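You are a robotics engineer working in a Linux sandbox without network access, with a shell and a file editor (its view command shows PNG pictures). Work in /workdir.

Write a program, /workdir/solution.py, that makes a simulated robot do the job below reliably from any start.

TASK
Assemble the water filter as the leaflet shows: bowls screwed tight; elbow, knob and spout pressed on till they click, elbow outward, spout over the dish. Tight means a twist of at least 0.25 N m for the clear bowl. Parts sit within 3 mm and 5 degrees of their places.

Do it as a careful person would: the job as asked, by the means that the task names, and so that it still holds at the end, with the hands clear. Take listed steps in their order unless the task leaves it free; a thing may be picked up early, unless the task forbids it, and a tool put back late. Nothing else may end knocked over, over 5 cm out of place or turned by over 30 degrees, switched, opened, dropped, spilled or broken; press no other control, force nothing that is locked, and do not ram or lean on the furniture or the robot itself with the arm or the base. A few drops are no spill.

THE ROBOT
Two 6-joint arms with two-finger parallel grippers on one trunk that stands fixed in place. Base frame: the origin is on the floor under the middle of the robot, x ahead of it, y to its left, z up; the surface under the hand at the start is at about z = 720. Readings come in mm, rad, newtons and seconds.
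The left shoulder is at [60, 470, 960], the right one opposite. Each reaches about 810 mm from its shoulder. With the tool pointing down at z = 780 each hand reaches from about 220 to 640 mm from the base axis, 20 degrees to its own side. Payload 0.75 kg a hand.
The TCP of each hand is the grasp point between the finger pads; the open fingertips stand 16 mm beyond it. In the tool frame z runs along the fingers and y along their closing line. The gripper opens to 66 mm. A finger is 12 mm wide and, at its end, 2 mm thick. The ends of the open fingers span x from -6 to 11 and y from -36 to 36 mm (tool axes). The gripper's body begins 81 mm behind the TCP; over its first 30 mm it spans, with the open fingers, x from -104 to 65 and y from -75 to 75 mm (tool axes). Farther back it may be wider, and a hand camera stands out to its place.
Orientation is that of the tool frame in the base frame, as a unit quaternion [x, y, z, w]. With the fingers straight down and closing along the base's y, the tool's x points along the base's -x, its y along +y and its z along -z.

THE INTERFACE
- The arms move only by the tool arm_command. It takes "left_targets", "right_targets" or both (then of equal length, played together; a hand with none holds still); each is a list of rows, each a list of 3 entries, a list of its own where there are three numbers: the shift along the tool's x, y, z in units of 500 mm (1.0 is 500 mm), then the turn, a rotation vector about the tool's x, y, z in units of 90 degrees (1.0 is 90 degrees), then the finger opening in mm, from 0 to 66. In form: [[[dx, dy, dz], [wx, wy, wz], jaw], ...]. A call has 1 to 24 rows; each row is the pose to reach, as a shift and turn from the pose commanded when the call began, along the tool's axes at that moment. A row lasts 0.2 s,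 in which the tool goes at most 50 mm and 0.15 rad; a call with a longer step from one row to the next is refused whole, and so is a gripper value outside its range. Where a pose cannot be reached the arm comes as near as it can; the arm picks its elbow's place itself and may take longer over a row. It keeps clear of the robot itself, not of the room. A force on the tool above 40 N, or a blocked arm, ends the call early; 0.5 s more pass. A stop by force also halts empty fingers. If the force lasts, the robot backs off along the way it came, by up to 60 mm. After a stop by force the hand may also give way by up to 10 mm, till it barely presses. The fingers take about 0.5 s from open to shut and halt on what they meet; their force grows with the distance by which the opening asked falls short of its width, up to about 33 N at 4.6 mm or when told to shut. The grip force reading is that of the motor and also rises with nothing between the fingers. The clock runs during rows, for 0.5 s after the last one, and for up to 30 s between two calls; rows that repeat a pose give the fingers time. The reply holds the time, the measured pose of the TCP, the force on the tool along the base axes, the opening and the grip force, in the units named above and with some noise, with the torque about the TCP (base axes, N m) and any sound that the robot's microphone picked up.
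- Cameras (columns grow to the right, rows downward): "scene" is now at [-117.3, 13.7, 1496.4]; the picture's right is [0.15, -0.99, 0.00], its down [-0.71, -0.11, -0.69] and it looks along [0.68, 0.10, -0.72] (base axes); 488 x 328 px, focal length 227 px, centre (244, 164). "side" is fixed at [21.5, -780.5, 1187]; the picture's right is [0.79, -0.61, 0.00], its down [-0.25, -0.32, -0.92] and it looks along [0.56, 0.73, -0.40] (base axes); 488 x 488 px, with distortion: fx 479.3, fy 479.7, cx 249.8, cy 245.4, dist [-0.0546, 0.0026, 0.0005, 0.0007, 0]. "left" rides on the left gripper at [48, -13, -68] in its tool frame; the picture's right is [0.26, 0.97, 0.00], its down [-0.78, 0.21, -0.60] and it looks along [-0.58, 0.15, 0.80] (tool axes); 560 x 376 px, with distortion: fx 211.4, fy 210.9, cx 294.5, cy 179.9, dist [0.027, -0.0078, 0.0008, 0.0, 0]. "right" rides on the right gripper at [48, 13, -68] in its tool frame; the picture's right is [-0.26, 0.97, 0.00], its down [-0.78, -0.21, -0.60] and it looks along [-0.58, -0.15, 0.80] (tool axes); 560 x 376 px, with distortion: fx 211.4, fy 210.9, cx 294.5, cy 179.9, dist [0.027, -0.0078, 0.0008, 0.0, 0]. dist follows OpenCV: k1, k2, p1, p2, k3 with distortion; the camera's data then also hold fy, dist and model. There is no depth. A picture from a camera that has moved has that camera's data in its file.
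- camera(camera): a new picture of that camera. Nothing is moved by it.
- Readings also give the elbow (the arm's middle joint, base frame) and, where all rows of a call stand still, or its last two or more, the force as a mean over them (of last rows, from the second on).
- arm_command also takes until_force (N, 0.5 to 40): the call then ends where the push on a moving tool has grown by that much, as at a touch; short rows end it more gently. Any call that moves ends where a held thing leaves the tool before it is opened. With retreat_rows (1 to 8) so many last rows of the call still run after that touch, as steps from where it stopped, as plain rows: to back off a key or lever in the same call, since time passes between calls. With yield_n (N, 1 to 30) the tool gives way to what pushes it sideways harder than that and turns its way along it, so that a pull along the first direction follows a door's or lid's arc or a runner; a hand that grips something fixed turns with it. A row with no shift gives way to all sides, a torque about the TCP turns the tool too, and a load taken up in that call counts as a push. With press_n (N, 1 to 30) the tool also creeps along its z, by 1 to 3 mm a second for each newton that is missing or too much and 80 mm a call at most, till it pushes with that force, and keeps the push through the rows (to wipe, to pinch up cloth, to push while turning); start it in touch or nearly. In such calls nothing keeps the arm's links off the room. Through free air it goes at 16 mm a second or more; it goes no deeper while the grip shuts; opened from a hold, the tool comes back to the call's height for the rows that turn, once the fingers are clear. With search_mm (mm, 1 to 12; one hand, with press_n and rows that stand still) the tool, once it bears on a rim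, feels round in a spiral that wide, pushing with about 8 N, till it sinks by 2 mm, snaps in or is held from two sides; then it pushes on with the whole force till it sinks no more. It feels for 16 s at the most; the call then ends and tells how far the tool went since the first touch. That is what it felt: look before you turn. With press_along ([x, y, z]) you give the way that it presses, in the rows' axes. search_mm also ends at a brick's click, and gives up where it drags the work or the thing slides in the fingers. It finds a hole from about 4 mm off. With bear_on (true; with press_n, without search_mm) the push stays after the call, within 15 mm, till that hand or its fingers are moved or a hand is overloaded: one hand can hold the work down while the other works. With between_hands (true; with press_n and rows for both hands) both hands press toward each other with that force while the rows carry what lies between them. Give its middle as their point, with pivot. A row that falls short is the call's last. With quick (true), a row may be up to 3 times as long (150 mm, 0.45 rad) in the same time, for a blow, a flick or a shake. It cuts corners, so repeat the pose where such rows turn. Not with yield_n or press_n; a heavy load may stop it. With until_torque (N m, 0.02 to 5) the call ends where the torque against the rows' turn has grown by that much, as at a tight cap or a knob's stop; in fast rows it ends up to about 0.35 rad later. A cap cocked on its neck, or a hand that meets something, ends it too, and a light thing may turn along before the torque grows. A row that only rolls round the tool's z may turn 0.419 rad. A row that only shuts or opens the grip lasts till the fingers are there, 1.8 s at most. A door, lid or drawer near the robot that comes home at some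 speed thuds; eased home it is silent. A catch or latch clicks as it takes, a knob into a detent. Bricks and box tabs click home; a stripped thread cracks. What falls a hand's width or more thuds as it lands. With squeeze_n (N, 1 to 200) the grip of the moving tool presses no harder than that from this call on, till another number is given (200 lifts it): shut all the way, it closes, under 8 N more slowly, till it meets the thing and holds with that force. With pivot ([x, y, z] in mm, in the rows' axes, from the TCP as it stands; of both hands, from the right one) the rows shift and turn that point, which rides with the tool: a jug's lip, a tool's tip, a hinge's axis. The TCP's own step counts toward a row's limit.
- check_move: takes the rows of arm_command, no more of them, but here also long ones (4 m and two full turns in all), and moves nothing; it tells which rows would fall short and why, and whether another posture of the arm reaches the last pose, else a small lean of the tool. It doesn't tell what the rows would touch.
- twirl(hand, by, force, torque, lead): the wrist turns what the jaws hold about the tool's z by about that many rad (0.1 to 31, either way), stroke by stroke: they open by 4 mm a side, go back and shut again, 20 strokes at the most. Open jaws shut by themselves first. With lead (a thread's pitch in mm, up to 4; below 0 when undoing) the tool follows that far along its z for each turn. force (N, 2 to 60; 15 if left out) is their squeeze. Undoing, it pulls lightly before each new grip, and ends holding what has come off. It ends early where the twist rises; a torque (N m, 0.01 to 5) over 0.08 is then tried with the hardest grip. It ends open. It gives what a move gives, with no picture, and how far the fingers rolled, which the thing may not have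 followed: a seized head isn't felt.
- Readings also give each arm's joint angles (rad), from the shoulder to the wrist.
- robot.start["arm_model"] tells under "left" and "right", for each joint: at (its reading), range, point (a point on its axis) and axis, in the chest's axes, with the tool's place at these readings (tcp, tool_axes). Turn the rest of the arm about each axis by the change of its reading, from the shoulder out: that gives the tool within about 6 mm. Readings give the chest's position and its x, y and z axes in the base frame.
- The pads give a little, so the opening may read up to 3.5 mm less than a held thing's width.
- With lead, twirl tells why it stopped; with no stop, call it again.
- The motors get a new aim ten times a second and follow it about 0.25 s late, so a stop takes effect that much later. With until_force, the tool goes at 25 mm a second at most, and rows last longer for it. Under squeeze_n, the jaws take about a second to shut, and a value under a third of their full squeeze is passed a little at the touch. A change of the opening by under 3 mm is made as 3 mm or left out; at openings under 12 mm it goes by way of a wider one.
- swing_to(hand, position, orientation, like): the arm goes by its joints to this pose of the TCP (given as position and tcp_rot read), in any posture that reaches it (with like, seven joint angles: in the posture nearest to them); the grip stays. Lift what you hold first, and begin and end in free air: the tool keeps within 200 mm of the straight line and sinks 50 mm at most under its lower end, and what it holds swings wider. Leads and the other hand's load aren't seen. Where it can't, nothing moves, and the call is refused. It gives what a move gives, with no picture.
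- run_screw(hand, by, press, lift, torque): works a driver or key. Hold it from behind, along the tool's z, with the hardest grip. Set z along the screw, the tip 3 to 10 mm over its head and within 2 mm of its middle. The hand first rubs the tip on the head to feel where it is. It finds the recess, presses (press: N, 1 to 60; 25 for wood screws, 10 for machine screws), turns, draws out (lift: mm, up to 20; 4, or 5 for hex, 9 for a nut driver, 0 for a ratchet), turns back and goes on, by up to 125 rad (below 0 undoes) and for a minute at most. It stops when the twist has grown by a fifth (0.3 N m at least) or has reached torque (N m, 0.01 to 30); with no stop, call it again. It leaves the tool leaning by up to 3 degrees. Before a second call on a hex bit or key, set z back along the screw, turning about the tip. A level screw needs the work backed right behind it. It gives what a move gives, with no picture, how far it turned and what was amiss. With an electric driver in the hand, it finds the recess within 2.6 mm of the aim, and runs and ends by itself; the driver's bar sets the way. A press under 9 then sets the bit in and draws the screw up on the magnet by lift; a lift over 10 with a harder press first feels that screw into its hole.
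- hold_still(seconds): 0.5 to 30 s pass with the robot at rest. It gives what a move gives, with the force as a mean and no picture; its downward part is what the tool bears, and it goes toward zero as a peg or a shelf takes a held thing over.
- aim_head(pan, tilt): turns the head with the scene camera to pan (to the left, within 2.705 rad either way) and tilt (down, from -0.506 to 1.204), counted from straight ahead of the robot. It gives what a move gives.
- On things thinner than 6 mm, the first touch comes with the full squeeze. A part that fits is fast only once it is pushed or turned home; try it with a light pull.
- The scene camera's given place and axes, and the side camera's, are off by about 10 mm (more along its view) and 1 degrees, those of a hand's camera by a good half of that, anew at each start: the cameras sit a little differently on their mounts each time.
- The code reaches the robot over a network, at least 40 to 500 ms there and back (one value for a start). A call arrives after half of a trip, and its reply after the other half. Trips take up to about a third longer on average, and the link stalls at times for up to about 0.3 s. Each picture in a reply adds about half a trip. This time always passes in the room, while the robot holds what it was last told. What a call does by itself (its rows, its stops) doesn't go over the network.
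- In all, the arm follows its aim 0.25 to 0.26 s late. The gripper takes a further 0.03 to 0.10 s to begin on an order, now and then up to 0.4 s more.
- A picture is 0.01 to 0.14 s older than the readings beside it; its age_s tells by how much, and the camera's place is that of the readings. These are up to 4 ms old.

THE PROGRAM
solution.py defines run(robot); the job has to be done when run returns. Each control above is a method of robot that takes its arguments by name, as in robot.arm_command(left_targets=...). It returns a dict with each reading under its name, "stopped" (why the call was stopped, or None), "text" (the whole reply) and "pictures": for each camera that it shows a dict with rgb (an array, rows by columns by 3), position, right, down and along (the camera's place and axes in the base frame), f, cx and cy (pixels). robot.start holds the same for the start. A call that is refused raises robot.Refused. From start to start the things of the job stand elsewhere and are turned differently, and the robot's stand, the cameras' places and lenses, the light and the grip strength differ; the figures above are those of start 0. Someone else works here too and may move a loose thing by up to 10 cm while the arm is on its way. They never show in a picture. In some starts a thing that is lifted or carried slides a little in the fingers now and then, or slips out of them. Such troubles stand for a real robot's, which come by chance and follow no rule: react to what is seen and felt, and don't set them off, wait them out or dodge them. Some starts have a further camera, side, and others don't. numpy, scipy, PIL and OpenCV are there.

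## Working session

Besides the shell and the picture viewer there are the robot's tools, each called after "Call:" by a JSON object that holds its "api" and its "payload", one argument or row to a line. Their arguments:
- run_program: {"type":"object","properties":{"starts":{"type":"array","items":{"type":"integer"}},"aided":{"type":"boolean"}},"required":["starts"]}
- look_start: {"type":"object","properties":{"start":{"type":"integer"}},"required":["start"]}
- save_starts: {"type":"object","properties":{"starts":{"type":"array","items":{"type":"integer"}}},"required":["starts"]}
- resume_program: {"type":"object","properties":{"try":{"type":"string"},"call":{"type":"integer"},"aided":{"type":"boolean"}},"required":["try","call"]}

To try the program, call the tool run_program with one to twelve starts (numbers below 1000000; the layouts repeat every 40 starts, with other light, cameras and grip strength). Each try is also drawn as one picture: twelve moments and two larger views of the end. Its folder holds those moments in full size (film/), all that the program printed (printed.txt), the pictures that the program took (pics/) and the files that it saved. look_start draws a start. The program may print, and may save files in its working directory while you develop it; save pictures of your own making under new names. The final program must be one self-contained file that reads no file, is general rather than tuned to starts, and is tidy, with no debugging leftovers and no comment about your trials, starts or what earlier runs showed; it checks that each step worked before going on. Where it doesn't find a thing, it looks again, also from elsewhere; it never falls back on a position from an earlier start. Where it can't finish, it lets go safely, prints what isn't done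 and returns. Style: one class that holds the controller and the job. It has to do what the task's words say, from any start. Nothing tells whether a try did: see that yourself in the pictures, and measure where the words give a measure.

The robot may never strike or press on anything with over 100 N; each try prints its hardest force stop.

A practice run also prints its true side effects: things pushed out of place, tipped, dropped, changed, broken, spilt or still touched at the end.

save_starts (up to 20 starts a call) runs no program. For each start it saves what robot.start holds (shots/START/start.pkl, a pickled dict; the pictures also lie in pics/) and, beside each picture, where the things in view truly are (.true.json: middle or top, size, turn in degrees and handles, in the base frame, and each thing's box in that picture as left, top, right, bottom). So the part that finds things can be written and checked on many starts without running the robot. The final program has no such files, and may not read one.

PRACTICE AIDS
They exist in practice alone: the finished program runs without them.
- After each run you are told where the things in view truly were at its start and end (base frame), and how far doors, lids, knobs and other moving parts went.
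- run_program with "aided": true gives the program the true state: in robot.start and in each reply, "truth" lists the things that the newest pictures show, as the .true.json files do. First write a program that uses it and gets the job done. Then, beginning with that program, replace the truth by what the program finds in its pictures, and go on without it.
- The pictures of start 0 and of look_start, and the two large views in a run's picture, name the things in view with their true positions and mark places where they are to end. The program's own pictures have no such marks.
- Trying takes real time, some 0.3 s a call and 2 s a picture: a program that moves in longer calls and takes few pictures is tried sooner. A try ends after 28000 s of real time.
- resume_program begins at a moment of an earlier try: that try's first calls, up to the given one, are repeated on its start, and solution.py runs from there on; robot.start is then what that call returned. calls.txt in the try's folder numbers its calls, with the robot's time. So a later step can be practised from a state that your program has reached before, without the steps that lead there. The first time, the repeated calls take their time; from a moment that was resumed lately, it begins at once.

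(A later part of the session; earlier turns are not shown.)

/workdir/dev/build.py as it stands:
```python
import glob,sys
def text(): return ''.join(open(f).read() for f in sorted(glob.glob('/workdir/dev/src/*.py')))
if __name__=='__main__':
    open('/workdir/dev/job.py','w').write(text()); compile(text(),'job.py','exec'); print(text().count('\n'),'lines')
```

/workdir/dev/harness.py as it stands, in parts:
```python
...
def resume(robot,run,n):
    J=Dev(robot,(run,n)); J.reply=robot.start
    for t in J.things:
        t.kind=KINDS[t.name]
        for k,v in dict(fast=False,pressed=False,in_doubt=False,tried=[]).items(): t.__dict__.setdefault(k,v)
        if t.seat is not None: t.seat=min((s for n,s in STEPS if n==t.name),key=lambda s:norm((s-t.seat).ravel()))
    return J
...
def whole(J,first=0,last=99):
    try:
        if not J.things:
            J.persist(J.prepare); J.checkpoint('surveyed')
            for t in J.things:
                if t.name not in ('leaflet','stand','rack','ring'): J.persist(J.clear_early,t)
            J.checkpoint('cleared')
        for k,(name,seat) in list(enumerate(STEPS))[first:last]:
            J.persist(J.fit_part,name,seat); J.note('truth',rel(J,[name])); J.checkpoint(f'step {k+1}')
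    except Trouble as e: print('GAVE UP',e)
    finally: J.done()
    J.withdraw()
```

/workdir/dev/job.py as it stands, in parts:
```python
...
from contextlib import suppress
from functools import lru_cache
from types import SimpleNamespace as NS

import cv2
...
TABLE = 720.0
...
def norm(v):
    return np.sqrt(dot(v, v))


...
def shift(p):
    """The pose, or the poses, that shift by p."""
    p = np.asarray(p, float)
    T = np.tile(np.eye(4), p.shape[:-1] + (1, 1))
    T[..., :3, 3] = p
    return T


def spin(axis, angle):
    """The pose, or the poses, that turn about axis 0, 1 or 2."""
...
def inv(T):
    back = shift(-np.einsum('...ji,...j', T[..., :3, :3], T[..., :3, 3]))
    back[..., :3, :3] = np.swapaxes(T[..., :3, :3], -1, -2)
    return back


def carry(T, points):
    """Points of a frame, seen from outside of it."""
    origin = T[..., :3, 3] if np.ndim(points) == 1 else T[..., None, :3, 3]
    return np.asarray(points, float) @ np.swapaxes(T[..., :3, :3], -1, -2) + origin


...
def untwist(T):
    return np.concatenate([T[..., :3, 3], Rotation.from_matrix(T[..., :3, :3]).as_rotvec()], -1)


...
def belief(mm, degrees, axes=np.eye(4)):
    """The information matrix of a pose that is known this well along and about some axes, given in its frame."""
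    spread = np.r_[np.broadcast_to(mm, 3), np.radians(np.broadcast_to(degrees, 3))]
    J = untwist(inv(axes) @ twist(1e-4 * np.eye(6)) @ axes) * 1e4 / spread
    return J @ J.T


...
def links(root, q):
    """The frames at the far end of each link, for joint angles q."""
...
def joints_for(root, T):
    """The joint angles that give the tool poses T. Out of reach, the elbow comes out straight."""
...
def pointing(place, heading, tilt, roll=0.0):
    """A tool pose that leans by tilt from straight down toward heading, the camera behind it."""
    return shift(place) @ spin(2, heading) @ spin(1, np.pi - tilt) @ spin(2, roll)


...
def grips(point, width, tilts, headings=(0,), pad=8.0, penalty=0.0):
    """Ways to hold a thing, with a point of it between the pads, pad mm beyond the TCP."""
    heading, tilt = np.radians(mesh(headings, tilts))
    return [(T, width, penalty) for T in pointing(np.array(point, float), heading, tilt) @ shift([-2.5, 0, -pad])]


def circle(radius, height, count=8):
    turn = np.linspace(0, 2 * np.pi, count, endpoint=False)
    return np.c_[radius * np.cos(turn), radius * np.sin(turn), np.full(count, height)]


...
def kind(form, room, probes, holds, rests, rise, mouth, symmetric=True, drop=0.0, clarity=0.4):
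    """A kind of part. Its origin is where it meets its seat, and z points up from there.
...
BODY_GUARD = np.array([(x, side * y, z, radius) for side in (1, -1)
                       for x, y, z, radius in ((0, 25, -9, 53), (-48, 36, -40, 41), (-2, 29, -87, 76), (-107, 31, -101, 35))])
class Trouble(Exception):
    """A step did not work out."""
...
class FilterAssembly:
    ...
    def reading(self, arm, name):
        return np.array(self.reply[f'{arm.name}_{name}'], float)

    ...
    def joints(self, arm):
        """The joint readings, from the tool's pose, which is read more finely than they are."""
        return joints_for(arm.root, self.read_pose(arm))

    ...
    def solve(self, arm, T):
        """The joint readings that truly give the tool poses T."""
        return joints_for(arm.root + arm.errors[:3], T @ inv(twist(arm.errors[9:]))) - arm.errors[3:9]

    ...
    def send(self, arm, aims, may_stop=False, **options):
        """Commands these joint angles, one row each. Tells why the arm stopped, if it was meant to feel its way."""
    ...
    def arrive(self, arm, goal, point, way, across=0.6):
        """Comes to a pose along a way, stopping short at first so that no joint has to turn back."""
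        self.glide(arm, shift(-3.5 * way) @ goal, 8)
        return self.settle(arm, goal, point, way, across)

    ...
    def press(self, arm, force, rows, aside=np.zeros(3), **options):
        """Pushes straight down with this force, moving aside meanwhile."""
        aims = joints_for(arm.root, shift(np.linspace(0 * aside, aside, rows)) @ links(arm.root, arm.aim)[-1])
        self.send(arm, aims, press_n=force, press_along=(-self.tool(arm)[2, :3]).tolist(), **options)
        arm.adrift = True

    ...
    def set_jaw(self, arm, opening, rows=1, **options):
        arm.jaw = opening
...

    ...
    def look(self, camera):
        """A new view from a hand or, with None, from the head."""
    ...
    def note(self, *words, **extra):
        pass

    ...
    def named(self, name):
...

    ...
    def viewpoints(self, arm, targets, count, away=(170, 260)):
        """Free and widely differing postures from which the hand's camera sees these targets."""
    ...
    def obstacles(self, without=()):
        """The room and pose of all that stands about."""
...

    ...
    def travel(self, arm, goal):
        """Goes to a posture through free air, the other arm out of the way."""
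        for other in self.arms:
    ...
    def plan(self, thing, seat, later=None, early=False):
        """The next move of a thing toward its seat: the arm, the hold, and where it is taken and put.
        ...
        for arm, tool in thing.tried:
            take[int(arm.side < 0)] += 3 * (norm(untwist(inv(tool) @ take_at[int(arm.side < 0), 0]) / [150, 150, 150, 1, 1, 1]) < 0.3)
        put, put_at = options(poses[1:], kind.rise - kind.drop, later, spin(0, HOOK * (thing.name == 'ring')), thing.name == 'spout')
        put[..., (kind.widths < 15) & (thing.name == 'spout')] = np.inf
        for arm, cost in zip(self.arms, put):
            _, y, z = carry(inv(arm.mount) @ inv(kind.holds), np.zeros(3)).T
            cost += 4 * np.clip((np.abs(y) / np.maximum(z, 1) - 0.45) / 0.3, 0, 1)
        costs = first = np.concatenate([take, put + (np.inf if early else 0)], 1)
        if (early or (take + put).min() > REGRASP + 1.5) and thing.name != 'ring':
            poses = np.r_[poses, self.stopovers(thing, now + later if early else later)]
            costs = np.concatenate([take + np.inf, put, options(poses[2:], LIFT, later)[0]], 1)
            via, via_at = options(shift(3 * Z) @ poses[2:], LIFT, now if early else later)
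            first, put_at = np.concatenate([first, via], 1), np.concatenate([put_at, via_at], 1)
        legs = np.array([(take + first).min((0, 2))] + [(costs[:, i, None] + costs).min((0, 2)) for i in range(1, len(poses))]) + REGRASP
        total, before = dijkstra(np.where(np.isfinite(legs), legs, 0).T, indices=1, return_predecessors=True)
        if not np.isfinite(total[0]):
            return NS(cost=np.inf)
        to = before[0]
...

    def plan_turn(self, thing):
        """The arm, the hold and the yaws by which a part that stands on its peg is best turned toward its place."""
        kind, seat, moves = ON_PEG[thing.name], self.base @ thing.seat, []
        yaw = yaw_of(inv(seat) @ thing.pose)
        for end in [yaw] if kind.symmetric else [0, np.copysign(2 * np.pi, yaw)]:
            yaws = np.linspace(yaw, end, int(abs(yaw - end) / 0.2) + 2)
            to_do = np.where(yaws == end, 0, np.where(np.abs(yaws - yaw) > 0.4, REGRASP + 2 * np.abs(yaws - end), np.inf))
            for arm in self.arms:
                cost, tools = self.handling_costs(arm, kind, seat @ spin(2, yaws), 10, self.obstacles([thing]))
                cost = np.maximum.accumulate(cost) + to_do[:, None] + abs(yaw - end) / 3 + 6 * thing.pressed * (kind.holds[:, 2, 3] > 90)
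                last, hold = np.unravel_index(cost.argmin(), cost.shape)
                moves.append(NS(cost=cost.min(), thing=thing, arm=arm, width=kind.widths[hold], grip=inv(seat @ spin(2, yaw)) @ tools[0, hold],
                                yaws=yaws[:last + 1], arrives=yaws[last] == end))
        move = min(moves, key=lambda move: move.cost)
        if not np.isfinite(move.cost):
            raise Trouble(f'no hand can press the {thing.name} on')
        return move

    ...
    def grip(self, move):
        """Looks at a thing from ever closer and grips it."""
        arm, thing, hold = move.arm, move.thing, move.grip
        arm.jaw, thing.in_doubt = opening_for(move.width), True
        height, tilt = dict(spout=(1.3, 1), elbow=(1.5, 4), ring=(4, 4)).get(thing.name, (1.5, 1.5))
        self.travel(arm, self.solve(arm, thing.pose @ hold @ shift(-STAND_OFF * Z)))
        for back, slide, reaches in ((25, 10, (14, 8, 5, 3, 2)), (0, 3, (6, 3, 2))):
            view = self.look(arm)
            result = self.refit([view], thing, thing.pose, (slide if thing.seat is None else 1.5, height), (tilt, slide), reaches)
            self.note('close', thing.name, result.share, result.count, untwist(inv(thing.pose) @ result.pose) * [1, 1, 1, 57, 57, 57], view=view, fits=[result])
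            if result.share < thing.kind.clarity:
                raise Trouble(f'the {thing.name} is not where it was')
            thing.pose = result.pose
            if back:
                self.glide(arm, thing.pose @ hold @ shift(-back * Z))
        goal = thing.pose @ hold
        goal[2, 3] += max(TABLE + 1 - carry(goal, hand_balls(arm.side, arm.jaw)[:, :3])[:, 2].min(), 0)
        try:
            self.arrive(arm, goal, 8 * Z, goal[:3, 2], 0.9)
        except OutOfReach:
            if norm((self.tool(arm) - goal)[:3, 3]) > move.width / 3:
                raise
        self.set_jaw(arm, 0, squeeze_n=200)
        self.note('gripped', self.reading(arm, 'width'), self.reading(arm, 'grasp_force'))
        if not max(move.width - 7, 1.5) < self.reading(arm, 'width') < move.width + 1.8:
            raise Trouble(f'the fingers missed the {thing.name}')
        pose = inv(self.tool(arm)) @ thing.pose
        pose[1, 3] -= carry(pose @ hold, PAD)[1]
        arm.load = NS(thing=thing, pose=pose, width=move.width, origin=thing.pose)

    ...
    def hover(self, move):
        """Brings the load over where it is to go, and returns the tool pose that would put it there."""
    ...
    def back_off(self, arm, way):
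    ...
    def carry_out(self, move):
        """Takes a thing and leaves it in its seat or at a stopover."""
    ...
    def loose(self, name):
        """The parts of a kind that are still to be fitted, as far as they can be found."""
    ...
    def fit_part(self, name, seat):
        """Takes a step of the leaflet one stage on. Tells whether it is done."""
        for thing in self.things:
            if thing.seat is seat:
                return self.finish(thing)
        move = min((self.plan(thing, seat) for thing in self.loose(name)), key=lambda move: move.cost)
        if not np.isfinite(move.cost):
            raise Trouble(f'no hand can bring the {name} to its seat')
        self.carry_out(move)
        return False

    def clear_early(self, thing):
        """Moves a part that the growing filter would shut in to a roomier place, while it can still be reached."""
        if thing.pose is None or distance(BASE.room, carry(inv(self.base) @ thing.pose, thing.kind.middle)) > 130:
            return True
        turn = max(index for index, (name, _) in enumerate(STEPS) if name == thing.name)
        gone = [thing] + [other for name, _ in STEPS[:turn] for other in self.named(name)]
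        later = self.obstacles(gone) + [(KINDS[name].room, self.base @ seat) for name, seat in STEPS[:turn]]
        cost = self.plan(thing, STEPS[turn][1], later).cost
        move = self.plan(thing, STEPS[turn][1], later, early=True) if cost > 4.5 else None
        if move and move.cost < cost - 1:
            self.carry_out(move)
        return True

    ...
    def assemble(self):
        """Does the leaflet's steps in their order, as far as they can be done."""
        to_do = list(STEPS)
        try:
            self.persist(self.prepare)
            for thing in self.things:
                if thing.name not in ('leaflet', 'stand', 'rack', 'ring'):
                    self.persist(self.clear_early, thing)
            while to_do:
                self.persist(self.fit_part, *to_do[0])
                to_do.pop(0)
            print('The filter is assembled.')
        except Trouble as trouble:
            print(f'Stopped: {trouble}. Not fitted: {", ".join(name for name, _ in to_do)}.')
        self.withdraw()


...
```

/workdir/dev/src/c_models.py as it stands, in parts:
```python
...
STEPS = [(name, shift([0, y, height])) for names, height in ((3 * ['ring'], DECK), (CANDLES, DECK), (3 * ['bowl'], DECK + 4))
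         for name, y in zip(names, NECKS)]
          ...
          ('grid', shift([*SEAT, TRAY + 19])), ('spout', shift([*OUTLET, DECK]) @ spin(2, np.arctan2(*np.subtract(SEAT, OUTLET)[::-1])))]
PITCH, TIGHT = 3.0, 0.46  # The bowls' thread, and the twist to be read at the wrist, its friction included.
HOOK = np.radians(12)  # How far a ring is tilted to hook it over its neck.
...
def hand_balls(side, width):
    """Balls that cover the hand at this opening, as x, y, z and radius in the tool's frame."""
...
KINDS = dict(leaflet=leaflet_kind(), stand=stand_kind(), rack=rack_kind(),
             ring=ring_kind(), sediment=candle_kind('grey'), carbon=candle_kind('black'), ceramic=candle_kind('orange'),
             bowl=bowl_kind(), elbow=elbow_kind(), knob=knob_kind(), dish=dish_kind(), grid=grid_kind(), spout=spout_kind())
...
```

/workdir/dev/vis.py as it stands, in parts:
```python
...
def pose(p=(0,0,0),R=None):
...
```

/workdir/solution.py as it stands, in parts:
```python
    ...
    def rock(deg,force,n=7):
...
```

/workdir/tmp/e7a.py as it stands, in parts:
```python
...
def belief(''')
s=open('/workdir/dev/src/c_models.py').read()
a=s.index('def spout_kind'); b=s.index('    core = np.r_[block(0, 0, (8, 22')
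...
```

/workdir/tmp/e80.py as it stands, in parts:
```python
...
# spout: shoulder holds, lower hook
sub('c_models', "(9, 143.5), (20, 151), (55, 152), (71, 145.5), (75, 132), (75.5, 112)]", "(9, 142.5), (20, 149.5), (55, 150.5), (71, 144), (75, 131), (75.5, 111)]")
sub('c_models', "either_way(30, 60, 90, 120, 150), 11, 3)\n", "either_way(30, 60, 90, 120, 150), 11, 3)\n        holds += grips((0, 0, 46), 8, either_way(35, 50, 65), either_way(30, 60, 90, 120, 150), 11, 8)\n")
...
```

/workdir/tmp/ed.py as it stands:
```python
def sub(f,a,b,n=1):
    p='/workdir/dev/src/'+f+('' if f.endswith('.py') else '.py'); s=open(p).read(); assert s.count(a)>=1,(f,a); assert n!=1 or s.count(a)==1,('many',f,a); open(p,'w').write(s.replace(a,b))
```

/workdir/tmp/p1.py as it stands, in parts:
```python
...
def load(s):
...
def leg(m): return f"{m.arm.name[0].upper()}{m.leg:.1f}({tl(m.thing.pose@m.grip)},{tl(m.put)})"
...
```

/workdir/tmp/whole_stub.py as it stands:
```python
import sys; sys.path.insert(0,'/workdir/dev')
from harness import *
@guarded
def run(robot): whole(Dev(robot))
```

```bash
cd /workdir/tmp && cat > e9a.py <<'EOF'
from ed import sub
sub('d_robot','''    def push_till_click(self, arm, point):''','''    def rock(self, arm, point):
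        """Presses down while the hand rights itself about a point and leans back, which frees a load that is wedged on its peg."""
        tool, swing = self.tool(arm), np.radians(18 - np.abs(np.r_[-15:19:3, 18]))
        poses = links(arm.root, arm.aim)[-1] @ shift(point) @ spin(1, -np.sign(tool[2, 0]) * swing) @ shift(-point)
        self.send(arm, joints_for(arm.root, poses), press_n=6, press_along=(-tool[2, :3]).tolist())
        arm.adrift = True

    def push_till_click(self, arm, point):''')
sub('g_handle','''        top_heavy, entered = move.thing.name == 'spout', kind.drop + max(kind.mouth / 2, 4)
        for _ in range(3):
            goal = self.hover(move)
            self.arrive(arm, shift((kind.mouth + 7) * Z) @ goal, arm.load.pose[:3, 3], -Z)
            for force, options, enough in ((4, {}, 4 if top_heavy else entered), (8 if top_heavy else 4, dict(search_mm=4), entered)):
                self.press(arm, force, 10 if top_heavy else 7, **options)
                height = (self.tool(arm) @ arm.load.pose - goal @ arm.load.pose)[2, 3]
                self.note('lowered', move.thing.name, untwist(inv(goal @ arm.load.pose) @ self.tool(arm) @ arm.load.pose) * [1, 1, 1, 57, 57, 57], self.reading(arm, 'wrist_force'), self.reply['stopped'])
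                if height < enough:
                    return
            self.back_off(arm, (kind.rise - height) * Z)
''','''        wedges, entered = move.thing.name == 'spout', kind.drop + max(kind.mouth / 2, 4)

        def height():
            self.note('lowered', move.thing.name, untwist(inv(goal @ arm.load.pose) @ self.tool(arm) @ arm.load.pose) * [1, 1, 1, 57, 57, 57], self.reading(arm, 'wrist_force'), self.reply['stopped'])
            return ((self.tool(arm) - goal) @ arm.load.pose)[2, 3]

        for _ in range(3):
            goal = self.hover(move)
            self.arrive(arm, shift((kind.mouth + 7) * Z) @ goal, arm.load.pose[:3, 3], -Z)
            self.press(arm, 4, 10 if wedges else 7)
            if height() > entered:
                self.press(arm, 4, 7, search_mm=4)
            if wedges and height() < entered + 2:
                self.rock(arm, carry(arm.load.pose, 7 * Z))
            if height() < entered:
                return
            self.back_off(arm, (kind.rise - height()) * Z)
''')
sub('g_handle','''        known = belief((3, 0.4, 3), (4 if load.thing.name == 'spout' else 1.5, 5, 1.5), pads)
''','''        known = belief((2, 0.4, 2), (2, 3, 1.5), pads) if load.thing.name == 'spout' else belief((3, 0.4, 3), (1.5, 5, 1.5), pads)
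''')
sub('f_plan','''        x, _, z = np.moveaxis(carry(links(arm.root, q)[-1], BODY_GUARD[:, :3]), -1, 0)
        return (np.hypot(np.maximum(x - 152, 0), np.maximum(np.abs(z - 800) - 12, 0)) - BODY_GUARD[:, 3]).min(-1)
''','''        x, y, z = np.moveaxis(carry(links(arm.root, q)[-1], BODY_GUARD[:, :3]), -1, 0)
        trunk = np.hypot(np.maximum(x - 152, 0), np.maximum(np.abs(z - 800) - 12, 0))
        shoulder = np.hypot(np.maximum(np.hypot(x - arm.root[0], y - arm.root[1]) - 55, 0), np.maximum(z - 1020, 0))
        return (np.minimum(trunk, shoulder) - BODY_GUARD[:, 3]).min(-1)
''')
sub('d_robot','''    def calibrate_mount(self, arm):''','''    def look_from(self, arm, q):
        """A view from this posture, or from as near to it as the arm comes."""
        with suppress(OutOfReach):
            self.travel(arm, q)
        return self.look(arm)

    def calibrate_mount(self, arm):''')
sub('d_robot','''            self.travel(arm, tour.pop(int(np.argmin(norm(tour - self.joints(arm)))) if good else -1))
            view = self.look(arm)
''','''            view = self.look_from(arm, tour.pop(int(np.argmin(norm(tour - self.joints(arm)))) if good else -1))
''')
sub('d_robot','''            self.travel(arm, self.solve(arm, pointing([x, y * arm.side, z], heading * arm.side, tilt)) + change)
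            views.append(self.look(arm))
''','''            views.append(self.look_from(arm, self.solve(arm, pointing([x, y * arm.side, z], heading * arm.side, tilt)) + change))
''')
sub('e_find','''        arm.jaw, views = 66.0, []
        for q in self.viewpoints(arm, place + circle(scatter, 0), count, away):
            self.travel(arm, q)
            views.append(self.look(arm))
        return views
''','''        arm.jaw = 66.0
        return [self.look_from(arm, q) for q in self.viewpoints(arm, place + circle(scatter, 0), count, away)]
''')
EOF
python3 e9a.py && cd .. && python3 dev/build.py && cat tmp/p1.py && grep -h "calls" runs/034_*/printed.txt; ls runs | tail -30; free -m; df -h /workdir | tail -1
```

```text
1773 lines
import sys,glob; sys.path.insert(0,'/workdir/dev')
from harness import *
from multiprocessing import Pool
RUNS=[49,50,58,61,71,40,43,59,55,44,78,69]
def surveyed():
    out={}
    for run in sorted(glob.glob('/workdir/runs/0[3-9]*_start*'))+sorted(glob.glob('/workdir/runs/029_start*')):
        if os.path.exists(run+'/log.txt'):
            for l in open(run+'/log.txt'):
                if 'checkpoint surveyed' in l: out.setdefault(int(run.split('start')[1])%40,f"{run}/state{l.split()[0][1:]}.pkl")
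    return out
def load(s):
    J=job.FilterAssembly.__new__(job.FilterAssembly)
    if s in RUNS:
        J.__dict__.update(pickle.load(open(glob.glob(f'/workdir/runs/024_start{s}/state*.pkl')[0],'rb'))); T,J.table=pickle.load(open(f'/workdir/tmp/found{s}.pkl','rb'))
    else: J.__dict__.update(pickle.load(open(surveyed()[s%40],'rb'))); T=[(t.name,t.pose) for t in J.things]
    J.things=[NS(name=n,kind=KINDS[n],pose=p,seat=None,fast=False,in_doubt=False,tried=[]) for n,p in T]; J.unseen=[]
    return J
tl=lambda T:int(round(np.degrees(angle(T[:3,2],-Z))))
def leg(m): return f"{m.arm.name[0].upper()}{m.leg:.1f}({tl(m.thing.pose@m.grip)},{tl(m.put)})"
def one(s):
    J=load(s); out=[f'{s} {J.base[:2,3].round()}']; t0=time.time()
    def co(m): out.append(f'EARLY {m.thing.name[:3]}:{leg(m)}'); m.thing.pose=m.stopover
    J.carry_out=co
    for t in J.beside_base(): J.clear_early(t)
    for name,seat in STEPS:
        o=f'{name[:3]}:'
        for k in range(4):
            m=min((J.plan(t,seat) for t in J.loose(name)),key=lambda m:m.cost)
            if not np.isfinite(m.cost): o+='NONE'; m.thing=J.loose(name)[0]; break
            o+=leg(m)
            if m.stopover is None: break
            m.thing.pose=m.stopover
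        if k>(name=='bowl') or name=='spout' or m.cost>3.5 or 'NONE' in o: out.append(o)
        m.thing.pose=J.base@seat; m.thing.seat=seat
        if name=='spout' and 'NONE' not in o:
            m.thing.pose=frame((J.base@seat)[:3,3],Z,(m.put@inv(m.grip))[:3,0])
            for k in range(4):
                try: u=J.plan_turn(m.thing)
                except Trouble: out.append('NOTURN'); break
                out.append(f"T{u.arm.name[0]}{u.cost:.1f}({np.degrees(u.yaws[0]):.0f}>{np.degrees(u.yaws[-1]):.0f},{tl(m.thing.pose@u.grip)})"); m.thing.pose=J.base@seat@spin(2,u.yaws[-1])
                if u.arrives: break
        if name=='bowl':
            try:
                a,S=J.stroke_for(m.thing)
                if len(S)<11 or tl(S[0])>14: out.append(f'[{a.name[0]}{len(S)},{tl(S[0])}]')
            except Trouble: out.append('[NOSCREW]')
    return ' '.join(out)+f' {time.time()-t0:.0f}s'
if __name__=='__main__':
    for o in Pool(2).imap(one,[int(a) for a in sys.argv[1:]] or RUNS): print(o)
calls 831 real 2111s cpu 101s sim 1577.9 mem 294
calls 939 real 2209s cpu 78s sim 1699.5 mem 293
calls 955 real 2236s cpu 57s sim 1566.0 mem 293
calls 1633 real 2712s cpu 132s sim 2505.2 mem 303
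calls 722 real 1701s cpu 119s sim 1398.3 mem 294
calls 301 real 505s cpu 34s sim 489.1 mem 295
030_start0
030_start1
031_start41
031_start42
031_start45
031_start46
031_start47
031_start48
032_start131
032_start132
032_start133
032_start134
032_start136
032_start137
033_start140
033_start142
033_start143
033_start144
033_start145
033_start146
034_start147
034_start148
034_start150
034_start152
034_start153
034_start154
035_start145
036_start145
037_start145
038_start145
               total        used        free      shared  buff/cache   available
Mem:            3984         317        3708          13         164        3667
Swap:              0           0           0
/dev/vda        252G  5.5G   76G   7% /
```

```bash
cd /workdir && cat dev/src/b_vis.py
```

```text
# ---------------------------------------------------------------- seeing

# Log brightness, red over green, blue over green, and the spreads of brightness and hue.
COLOURS = dict(white=(0.6, 0, 0, 0.4, 0.15), shade=(-0.1, 0, 0, 0.4, 0.15), grey=(0.25, 0, 0.02, 0.6, 0.14),
               black=(-1.3, -0.05, 0, 0.5, 0.18), slate=(-0.8, -0.04, 0.04, 0.45, 0.15), chrome=(0.1, 0, 0, 1.5, 0.14),
               blue=(-0.3, -0.55, 0.5, 0.7, 0.28), red=(-0.25, 0.98, -0.1, 0.6, 0.33), orange=(-0.4, 0.5, -0.5, 0.6, 0.25),
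               green=(-0.45, -0.8, -0.5, 0.6, 0.28), brass=(-0.2, 0.25, -0.9, 0.6, 0.35), wood=(-0.25, 0.35, -0.42, 0.6, 0.2),
               table=(-0.15, -0.235, -0.2, 0.5, 0.12), glass=(-0.45, -0.26, -0.11, 0.3, 0.08), finger=(-1.5, 0, 0, 0.6, 0.3))
NAMES = list(COLOURS)
TONES = np.array(list(COLOURS.values()), np.float32)
BLUR = 0.3  # Pixels by which an outline looks drawn in.


def tone(rgb):
    log = np.log(rgb + 0.08)
    return np.stack([np.log(rgb.mean(-1) + 0.02), log[..., 0] - log[..., 1], log[..., 2] - log[..., 1]], -1)


def likeness(tones, known):
    """How like a known colour the tones are, from 0 to 1."""
    d = tones - known[..., :3]
    d = (d[..., 0] / known[..., 3]) ** 2 + (d[..., 1] ** 2 + d[..., 2] ** 2) / known[..., 4] ** 2
    return 1 / (1 + 0.5 * d + 0.25 * d * d)


def shape(rounds=(), boxes=(), tubes=(), lines=(), step=3.0):
    """The edges and solids of a thing, as short pieces of rounded creases between two faces.

    rounds: foot, axis, length, radius, bore, bevel, colours of side, end and bore, and letters
    for what shows (side, foot, top; in capitals, the bore's rim). boxes: corners, bevel, colour.
    tubes: points, radius, colour. lines: ends, outward direction, number of pieces, colour.
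    """
    rows, solids = [], []

    def add(points, tangent, face_a, face_b, radius, colour_a, colour_b):
        rest = np.tile([radius, NAMES.index(colour_a), NAMES.index(colour_b)], (len(points), 1))
        rows.append(np.hstack([points] + [np.broadcast_to(v, points.shape) for v in (tangent, face_a, face_b)] + [rest]))

    def along(length):
        count = max(1, round(length / step))
        return (np.arange(count)[:, None] + 0.5) / count

    for foot, axis, length, radius, bore, bevel, colours, shows in rounds:
        side, end, inner = (colours.split() * 3)[:3]
        foot, axis = np.array(foot, float), unit(axis)
        turn = 2 * np.pi * along(max(2 * np.pi * radius, 12 * step))
        across = unit(cross(axis, X if abs(axis[0]) < 0.9 else Y))
        out = np.cos(turn) * across + np.sin(turn) * cross(axis, across)
        solids.append(np.r_[foot, axis, length, radius, bore])
        if 's' in shows:
            add(foot + axis * length * along(length), axis, 0, 0, radius, side, side)
        for letter, centre, up in (('f', foot, -axis), ('t', foot + axis * length, axis)):
            if letter in shows:
                add(centre - up * bevel + out * (radius - bevel), cross(axis, out), up, out, bevel, end, side)
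            if letter.upper() in shows:
                add(centre + out * bore, cross(axis, out), up, -out, 0, end, inner)
    for low, high, bevel, colour in boxes:
        low, size = np.add(low, bevel), np.subtract(high, low) - 2 * bevel
        for i, s, t in zip(*mesh(range(3), (0, 1), (0, 1))):
            e, f, g = np.roll(np.eye(3), -i, 0)
            if i == 2 or (t, s)[i]:
                add(low + size * (s * f + t * g + e * along(size[i] / 2)), e, f * (2 * s - 1), g * (2 * t - 1), bevel, colour, colour)
    for points, radius, colour in tubes:
            add(a + (b - a) * along(norm(b - a)), unit(b - a), 0, 0, radius, colour, colour)
            solids.append(np.r_[a, unit(b - a), norm(b - a), radius, 0])
    for a, b, out, count, colour in lines:
        add(a + (b - a) * along(count * step), unit(b - a), out, out, 0, colour, colour)
    A = np.concatenate(rows)
    return NS(points=A[:, :3], tangent=A[:, 3:6], face_a=A[:, 6:9], face_b=A[:, 9:12], radius=A[:, 12:13],
              colour_a=A[:, 13].astype(int), colour_b=A[:, 14].astype(int), solids=np.reshape(solids, (-1, 9)),
              boxes=[(np.add(low, 0.4 * bevel), np.subtract(high, 0.4 * bevel)) for low, high, bevel, _ in boxes])


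def hidden(form, eye, points, grow=-0.3):
    """Which points the solids of a shape hide from the eye."""
    ray, far = unit(points - eye), norm(points - eye)[:, None] - 0.7
    foot, axis, (length, radius, bore) = form.solids[:, :3], form.solids[:, 3:6], form.solids[:, 6:].T
    start = eye - foot
    start_z, ray_z = dot(start, axis), ray @ axis.T + 1e-9
    slope = np.maximum(1 - ray_z ** 2, 1e-9)
    middle, miss = (ray_z * start_z - ray @ start.T) / slope, dot(start, start) - start_z ** 2
    wall, hole = (np.sqrt(np.maximum(middle ** 2 - (miss - r * r) / slope, 0))
                  for r in (radius + grow, np.maximum(bore - grow, 0) * (bore > 0)))
    ends = np.array([-grow - start_z, length + grow - start_z])[:, None] / ray_z
    enter = np.maximum(np.maximum(ends.min(0), middle - wall), 0)
    leave = np.minimum(np.minimum(ends.max(0), middle + wall), far)
    hollow = np.maximum(np.minimum(leave, middle + hole) - np.maximum(enter, middle - hole), 0)
    covered = (leave - enter - hollow > 0.05).any(1)
    for low, high in form.boxes:
        ends = np.array([low - grow - eye, high + grow - eye])[:, None] / (ray + 1e-9)
        covered |= np.minimum(ends.max(0).min(1), far[:, 0]) > np.maximum(ends.min(0).max(1), 0)
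    return covered


def contour(form, eye, keep=None):
    """The outlines and the borders between colours that a shape shows to the eye."""
    view = eye - form.points
    view -= form.tangent * dot(view, form.tangent)[:, None]
    sine, view = np.minimum(form.radius / (norm(view)[:, None] + 1e-9), 1), unit(view)
    aside, count = cross(form.tangent, view) * np.sqrt(1 - sine ** 2), len(view)
    normal = np.concatenate([sine * view + aside, sine * view - aside, unit(form.face_a + form.face_b)])
    source, facing_a, facing_b = np.arange(3 * count) % count, dot(view, form.face_a), dot(view, form.face_b)
    points = form.points[source] + normal * form.radius[source]
    out = np.concatenate([normal[:2 * count], form.face_b - form.face_a])
    colour = np.concatenate([np.where(facing_a > 0, form.colour_a, form.colour_b)] * 2 + [form.colour_a])
    if keep is None:
        shown = (dot(normal, form.face_a[source]) >= 0) & (dot(normal, form.face_b[source]) >= 0)
        shown[2 * count:] = (facing_a > 0.1) & (facing_b > 0.1) & (form.colour_a != form.colour_b)
        keep = np.flatnonzero(shown)
        keep = keep[~hidden(form, eye, points[keep])]
    return NS(points=points[keep], tangent=form.tangent[source[keep]], out=out[keep], colour=colour[keep], keep=keep)


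def table_colour(rgb):
    """The mean colour of the green table in a picture, which serves as white balance."""
    pixels = rgb[::3, ::3].reshape(-1, 3).astype(np.float32) + 1
    red, blue = np.log(pixels[:, [0, 2]] / pixels[:, 1:2]).T
    green = (red + blue < -0.33) & (red < -0.1) & (red > -0.7) & (blue < -0.05) & (pixels[:, 1] > 45)
    return np.median(pixels[green], 0) if green.mean() > 0.02 else None


def camera_pose(picture):
    return frame(np.array(picture['position'], float), picture['along'], picture['right'])


def make_view(picture, table):
    """A picture in balanced colours, with its lens and its camera's pose as the robot gives it."""
    rgb = cv2.GaussianBlur(picture['rgb'].astype(np.float32), (0, 0), 0.6) * np.float32([0.77, 1, 0.8] / table)
    return NS(rgb=rgb, focal=np.array([picture['f'], picture.get('fy', picture['f'])]),
              centre=np.array([picture['cx'], picture['cy']]) - 0.5, dist=picture.get('dist', np.zeros(5)),
              pose=camera_pose(picture), free=np.ones(rgb.shape[:2], np.uint8))


def project(view, points):
    """The pixels of points in the camera's frame."""
    depth = np.maximum(points[..., 2], 1.0)
    x, y = points[..., 0] / depth, points[..., 1] / depth
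    r, (k1, k2, p1, p2, k3) = np.minimum(x * x + y * y, 4), view.dist
    gain = 1 + r * (k1 + r * (k2 + r * k3))
    return np.stack([x * gain + 2 * p1 * x * y + p2 * (r + 2 * x * x),
                     y * gain + 2 * p2 * x * y + p1 * (r + 2 * y * y)], -1) * view.focal + view.centre


def sample(image, pixels):
    pixels = pixels.astype(np.float32)
    values = cv2.remap(image, pixels.reshape(-1, *pixels.shape[-2:]), None, cv2.INTER_LINEAR)
    return values.reshape(pixels.shape[:-1] + image.shape[2:])


def find_edges(view, form, T, reach, others=()):
    """Seeks a shape's edges within reach pixels. T and the poses of others are in the camera's frame."""
    lines = contour(form, inv(T)[:3, 3])
    points, turn = carry(T, lines.points), T[:3, :3].T
    pixels = project(view, points)
    tangent, out = (project(view, points + 0.1 * v @ turn) - pixels for v in (lines.tangent, lines.out))
    normal = unit(tangent[:, ::-1] * [1, -1])
    normal *= np.sign(dot(normal, out))[:, None]
    seen = (points[:, 2] > 15) & (pixels > 3).all(1) & (pixels < np.array(view.free.shape[::-1]) - 4).all(1)
    if seen.any():
        seen &= sample(view.free, pixels) > 0
    for other, pose in others:
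        seen[seen] = ~hidden(other, inv(pose)[:3, 3], carry(inv(pose), points[seen]), 1.0)
    edges = NS(points=lines.points[seen], normal=normal[seen], at=pixels[seen], keep=lines.keep[seen],
               colour=lines.colour[seen], size=10 * norm(tangent[seen]), weight=np.zeros(seen.sum()))
    if not seen.any():
        return edges
    steps = np.arange(-reach - 2, reach + 3.0)
    probes = edges.at[:, None] + steps[:, None] * edges.normal[:, None]
    rgb, free = sample(view.rgb, probes), sample(view.free, probes) > 0
    like, slope = likeness(tone(rgb), TONES[edges.colour][:, None]), norm(rgb[:, 2:] - rgb[:, :-2])
    before, here, after = slope[:, :-2], slope[:, 1:-1], slope[:, 2:]
    leaves_colour = np.maximum(like[:, :-4], like[:, 1:-3]) - np.minimum(like[:, 4:], like[:, 3:-1])
    mirrors = edges.colour[:, None] == NAMES.index('chrome')
    score = np.clip(3 * leaves_colour, 0.3 * mirrors, 1) * np.minimum(here / 0.25, 1)
    score *= (here >= before) & (here > after) & free[:, :-4] & free[:, 4:]
    best = np.arange(len(score)), np.argmax(score * np.exp(-0.5 * (steps[2:-2] / (0.7 * reach + 0.5)) ** 2), 1)
    fine = 0.5 * (before - after)[best] / np.minimum((before - 2 * here + after)[best], -1e-6)
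    edges.weight = score[best] * (score[best] > 0.1)
    edges.at = edges.at + (steps[2:-2][best[1]] + (fine + BLUR) * (edges.weight > 0))[:, None] * edges.normal
    return edges


def misses(view, edges, T):
    """How many pixels each edge is missed by, and how a twist of the shape changes that."""
    points = carry(T, edges.points)
    pixels = project(view, points + 0.01 * np.r_[np.zeros((1, 3)), T[:3, :3].T][:, None])
    slope = 100 * dot(edges.normal, pixels[1:] - pixels[0]).T
    return dot(edges.normal, edges.at - pixels[0]), np.c_[slope, cross(edges.points, slope)]


def fit(views, form, guess, known, reaches=(12, 8, 5, 3, 2), others=(), start=None):
    """Moves a shape till its edges lie on those in the views. known is the information on the guess."""
    T, eyes = guess if start is None else start, [inv(view.pose) for view in views]
    for reach in reaches:
        found = [find_edges(view, form, eye @ T, reach, [(f, eye @ pose) for f, pose in others])
                 for view, eye in zip(views, eyes)]
        trust = np.concatenate([edges.weight * np.minimum(edges.size / 1.5, 1) for edges in found])
        if (trust > 0).sum() < 6:
            return NS(pose=T, share=0.0, count=0, merit=-np.inf, info=0 * known, edges=found)
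        for scale in (0.6, 0.3, 0.25):
            miss, J = map(np.concatenate, zip(*(misses(v, e, eye @ T) for v, e, eye in zip(views, found, eyes))))
            weighted = J.T * trust / ((1 + (miss / (scale * reach)) ** 2) * (0.7 + 0.15 * reach)) ** 2
            T = T @ twist(np.linalg.solve(weighted @ J + known, weighted @ miss - known @ untwist(inv(guess) @ T)))
    hit = (trust > 0) & (np.abs(miss) < 1.2)
    return NS(pose=T, share=hit.mean(), count=int(hit.sum()), merit=3 * hit.sum() - 2 * len(hit), info=weighted @ J, edges=found)


def finger_lines(width, depth):
    """For each finger its outer edge and its pad's far edge, at these depths behind the tip."""
    depth = np.asarray(depth, float)[:, None]
    outer = [8.2, width / 2 + 2.08, 16] + depth * [0.203, 0.435, -1]
    pad = [-1.5, width / 2 - 0.07, 16] + depth * [-0.363, 0.101, -1]
    return [(side, outer * [1, side, 1], pad * [1, side, 1]) for side in (1, -1)]


def finger_shape(width):
    lines = []
    for side, outer, pad in finger_lines(width, (0, 2, 45, 55)):
        lines += [(outer[1], outer[2], X, 30, 'finger'), (pad[1], pad[3], -side * Y, 30, 'finger'),
                  (pad[0] + 6.7 * X, pad[0] + 1.7 * X, Z, 10, 'finger')]
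    return shape(lines=lines)


def mask_fingers(view, mount, width):
    for side, outer, pad in finger_lines(width, np.linspace(0, 56, 5)):
        knuckle = [(x, side * (width / 2 + y), z) for x, z in ((22, -40), (30, -49), (26, -58), (20, -72), (-30, -85)) for y in (8, 25)]
        for points in (np.r_[outer, pad, outer[:1] - 2 * X], np.r_[knuckle, pad[-1:]]):
            hull = cv2.convexHull(project(view, carry(inv(mount), points)).round().astype(np.int32))
            cv2.fillConvexPoly(view.free, hull, 0)
            cv2.polylines(view.free, [hull], True, 0, 3)


# ---------------------------------------------------------------- the table as a chart

CELL, MARGIN = 4.0, 70


def chart(views, low=(100, -760), high=(940, 720)):
    """Cells on the table, and for each how far the views agree on a colour at some height over it."""
    cells = np.stack(np.meshgrid(*map(np.arange, low, high, (CELL, CELL)), indexing='ij'), -1).astype(np.float32)

    @lru_cache(3)
    def layer(height):
        seen = []
        for view in views:
            local = carry(inv(view.pose), np.dstack([cells, np.full(cells.shape[:2], TABLE + height)])).astype(np.float32)
            pixels, far = project(view, local), norm(local)
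            weight = sample(view.free, pixels) * (local[..., 2] > 0.45 * far) * (400 / np.maximum(far, 250)) ** 3
            seen.append((weight > 0.03, weight[weight > 0.03], tone(sample(view.rgb, pixels)[weight > 0.03])))
        return seen

    @lru_cache(None)
    def agreement(colour, height):
        total, count = np.zeros((2,) + cells.shape[:2], np.float32)
        for where, weight, tones in layer(height):
            total[where] += weight * likeness(tones, TONES[NAMES.index(colour)])
            count[where] += weight
        return np.pad(total / (count + 0.02), MARGIN)

    return NS(cells=cells, agreement=agreement)


def table_top(table):
    """The outline of the green table top on a chart."""
    green = table.agreement('table', 0)[MARGIN:-MARGIN, MARGIN:-MARGIN] > 0.45
    green = cv2.morphologyEx(green.astype(np.uint8), cv2.MORPH_OPEN, np.ones((9, 9), np.uint8))
    return cv2.boxPoints(cv2.minAreaRect(table.cells[green > 0]))


def inside(outline, places):
    """How far places lie within a rectangle."""
    inward = unit(np.roll(outline, -1, 0) - outline)
    return dot(places[..., None, :2] - outline, inward).min(-1)


def match(table, kind, rest, yaws, count, outline=None):
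    """The poses, with their scores, at which a thing's probes (colour, weight, points) best find their colours.

    Each eighth of a turn gives its own best places, so that a thing's look-alike turns are all tried.
    """
    rows, columns = table.cells.shape[:2]
    rest, scores = shift(-carry(rest, kind.middle) * [1, 1, 0]) @ rest, np.zeros((len(yaws), rows, columns), np.float32)
    spots = [(2 * round(z / 2) if z < 12 else 6 * round(z / 6), x, y, colour, weight / len(points))
             for colour, weight, points in kind.probes for x, y, z in carry(rest, points)]
    for height, x, y, colour, weight in sorted(spots):
        seen = weight * table.agreement(colour, max(height, 0))
        for score, (i, j) in zip(scores, (carry(spin(2, yaws), [x, y, 0])[:, :2] / CELL + MARGIN).round().astype(int)):
            score += seen[i:i + rows, j:j + columns]
    if outline is not None:
        scores *= inside(outline, table.cells) > 5
    found = []
    for sector in np.array_split(np.arange(len(yaws)), min(8, len(yaws))):
        score, yaw = scores[sector].max(0), yaws[sector][scores[sector].argmax(0)]
        peaks = np.argwhere((score == cv2.dilate(score, np.ones((11, 11), np.uint8))) & (score > 0.15))
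        for i, j in peaks[np.argsort(-score[tuple(peaks.T)])[:count]]:
            found.append((score[i, j], shift([*table.cells[i, j], TABLE]) @ spin(2, yaw[i, j]) @ rest))
    return found


def best_of(found, count):
    return sorted(found, key=lambda entry: -entry[0])[:count]


def visibility(view, points):
    """The share of the points that lie in the free part of a view."""
    local = carry(inv(view.pose), points)
    return np.mean(sample(view.free, project(view, local)) * (local[:, 2] > 0.45 * norm(local)))
```

```bash
cd /workdir/tmp && cat > e9b.py <<'EOF'
from ed import sub
sub('a_geo','''from functools import lru_cache
''','''from functools import lru_cache
from itertools import permutations
''')
sub('c_models','''PITCH, TIGHT''','''MOVABLE = {name for name, _ in STEPS} - {'ring'}  # What can be set down on the table and taken anew.
PITCH, TIGHT''') if 'NECKS = ' in open('/workdir/dev/src/c_models.py').read() else None
sub('f_plan',"and thing.name != 'ring':\n            poses = np.r_","and thing.name in MOVABLE:\n            poses = np.r_")
sub('f_plan','''    def plan_turn(self, thing):''','''    def outlook(self, thing):
        """A part's seat, and the obstacles as they will be at its turn."""
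        turn = max(index for index, (name, _) in enumerate(STEPS) if name == thing.name)
        gone = [thing] + [other for name, _ in STEPS[:turn] for other in self.named(name)]
        return STEPS[turn][1], self.obstacles(gone) + [(KINDS[name].room, self.base @ seat) for name, seat in STEPS[:turn]]

    def next_move(self, things, seat):
        """The best move of one of these like parts toward a seat, or else of another part that is in their way.

        Rings go straight to their necks, so they are shared out among all the free ones.
        """
        name, moves = things[0].name, [self.plan(thing, seat) for thing in things]
        taken = [seat] + [thing.seat for thing in self.things]
        free = [neck for part, neck in STEPS if part == name == 'ring' and not any(neck is other for other in taken)]
        costs = [[move.cost for move in moves]] + [[min(self.plan(thing, neck).cost, 20) for thing in things] for neck in free]
        order = min(permutations(range(len(things))), key=lambda order: sum(row[i] for row, i in zip(costs, order)))
        if np.isfinite(moves[order[0]].cost):
            return moves[order[0]]
        others = [other for other in self.things if other.name in MOVABLE - {name} and other.seat is None and other.pose is not None]
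        for thing, other in product(things, others):
            if norm((other.pose - thing.pose)[:3, 3]) < 220 and np.isfinite(self.plan(thing, seat, self.obstacles([thing, other])).cost):
                move = self.plan(other, *self.outlook(other), early=True)
                if np.isfinite(move.cost):
                    return move
        for thing in things:
            thing.in_doubt = True
        raise Trouble(f'no hand can bring the {name} to its seat')

    def plan_turn(self, thing):''')
sub('a_geo','import permutations','import permutations, product')
sub('g_handle','''        move = min((self.plan(thing, seat) for thing in self.loose(name)), key=lambda move: move.cost)
        if not np.isfinite(move.cost):
            raise Trouble(f'no hand can bring the {name} to its seat')
        self.carry_out(move)
''','''        self.carry_out(self.next_move(self.loose(name), seat))
''')
sub('g_handle','''        turn = max(index for index, (name, _) in enumerate(STEPS) if name == thing.name)
        gone = [thing] + [other for name, _ in STEPS[:turn] for other in self.named(name)]
        later = self.obstacles(gone) + [(KINDS[name].room, self.base @ seat) for name, seat in STEPS[:turn]]
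        cost = self.plan(thing, STEPS[turn][1], later).cost
        move = self.plan(thing, STEPS[turn][1], later, early=True) if cost > 4.5 else None
''','''        cost = self.plan(thing, *self.outlook(thing)).cost
        move = self.plan(thing, *self.outlook(thing), early=True) if cost > 4.5 else None
''')
sub('g_handle',"if thing.name not in ('leaflet', 'stand', 'rack', 'ring'):","if thing.name in MOVABLE:")
sub('g_handle','''        goal[2, 3] += max(TABLE + 1 - carry(goal, hand_balls(arm.side, arm.jaw)[:, :3])[:, 2].min(), 0)
''','''        too_low = max(TABLE + 1 - carry(goal, hand_balls(arm.side, arm.jaw)[:, :3])[:, 2].min(), 0)
        goal[2, 3] += too_low
''')
sub('g_handle','''        self.set_jaw(arm, 0, squeeze_n=200)
        self.note('gripped',''','''        if too_low > 2:
            self.press(arm, 1, 4)
        self.set_jaw(arm, 0, squeeze_n=200)
        self.note('gripped',''')
EOF
python3 e9b.py && cd .. && python3 dev/build.py && grep -n "MOVABLE" dev/src/*.py | head; cd tmp; python3 - <<'EOF'
s=open('p1.py').read()
s=s.replace("for t in J.beside_base(): J.clear_early(t)","for t in J.things:\n        if t.name in MOVABLE: J.clear_early(t)")
s=s.replace("            m=min((J.plan(t,seat) for t in J.loose(name)),key=lambda m:m.cost)\n            if not np.isfinite(m.cost): o+='NONE'; m.thing=J.loose(name)[0]; break\n            o+=leg(m)",
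"            try: m=J.next_move(J.loose(name),seat)\n            except Trouble: o+='NONE'; m=NS(cost=np.inf,thing=J.loose(name)[0]); break\n            o+=('' if m.thing.name==name else '!'+m.thing.name[:3])+leg(m)")
s=s.replace("in_doubt=False,tried","in_doubt=False,pressed=False,tried")
open('p1.py','w').write(s)
EOF
head -3 ../dev/show.py; time python3 p1.py 154 153 152 147
```

```text
1800 lines
dev/src/c_models.py:13:MOVABLE = {name for name, _ in STEPS} - {'ring'}  # What can be set down on the table and taken anew.
dev/src/f_plan.py:180:        if (early or (take + put).min() > REGRASP + 1.5) and thing.name in MOVABLE:
dev/src/f_plan.py:212:        others = [other for other in self.things if other.name in MOVABLE - {name} and other.seat is None and other.pose is not None]
dev/src/g_handle.py:382:                if thing.name in MOVABLE:
from job import *
from sheet import sheet
np.set_printoptions(precision=2,suppress=True,linewidth=220)
154 [477. -99.] cer:L4.9(60,60) [l8,14] elb:R5.1(28,28)L4.1(32,60)L0.5(10,10) spo:R1.0(5,7)R2.0(38,54) Tr0.4(-45>0,0) 18s
153 [475. -96.] bow:L2.9(31,28)L0.9(32,60)R0.9(40,40) elb:R3.0(4,3)R6.4(47,45)L0.9(20,20) spo:R1.7(41,54) Tr0.6(-75>0,0) 47s
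152 [472.  52.] [l11,21] elb:R4.0(30,60)R0.4(0,0)L0.8(30,30) spo:R4.7(39,54) Tr7.2(-150>-272,30) Tr4.7(88>0,65) 17s
147 [378.   1.] EARLY elb:R4.0(31,60) elb:L3.8(45,45) spo:R1.1(5,8)R2.0(44,48) Tr0.3(-30>0,0) 32s
real	1m8.162s
user	1m54.010s
sys	0m1.134s
```

```bash
cd /workdir && sed -i "s/if t.name not in ('leaflet','stand','rack','ring'): J.persist/if t.name in MOVABLE: J.persist/" dev/harness.py && cp tmp/whole_stub.py solution.py
```

```text
(no output)
```

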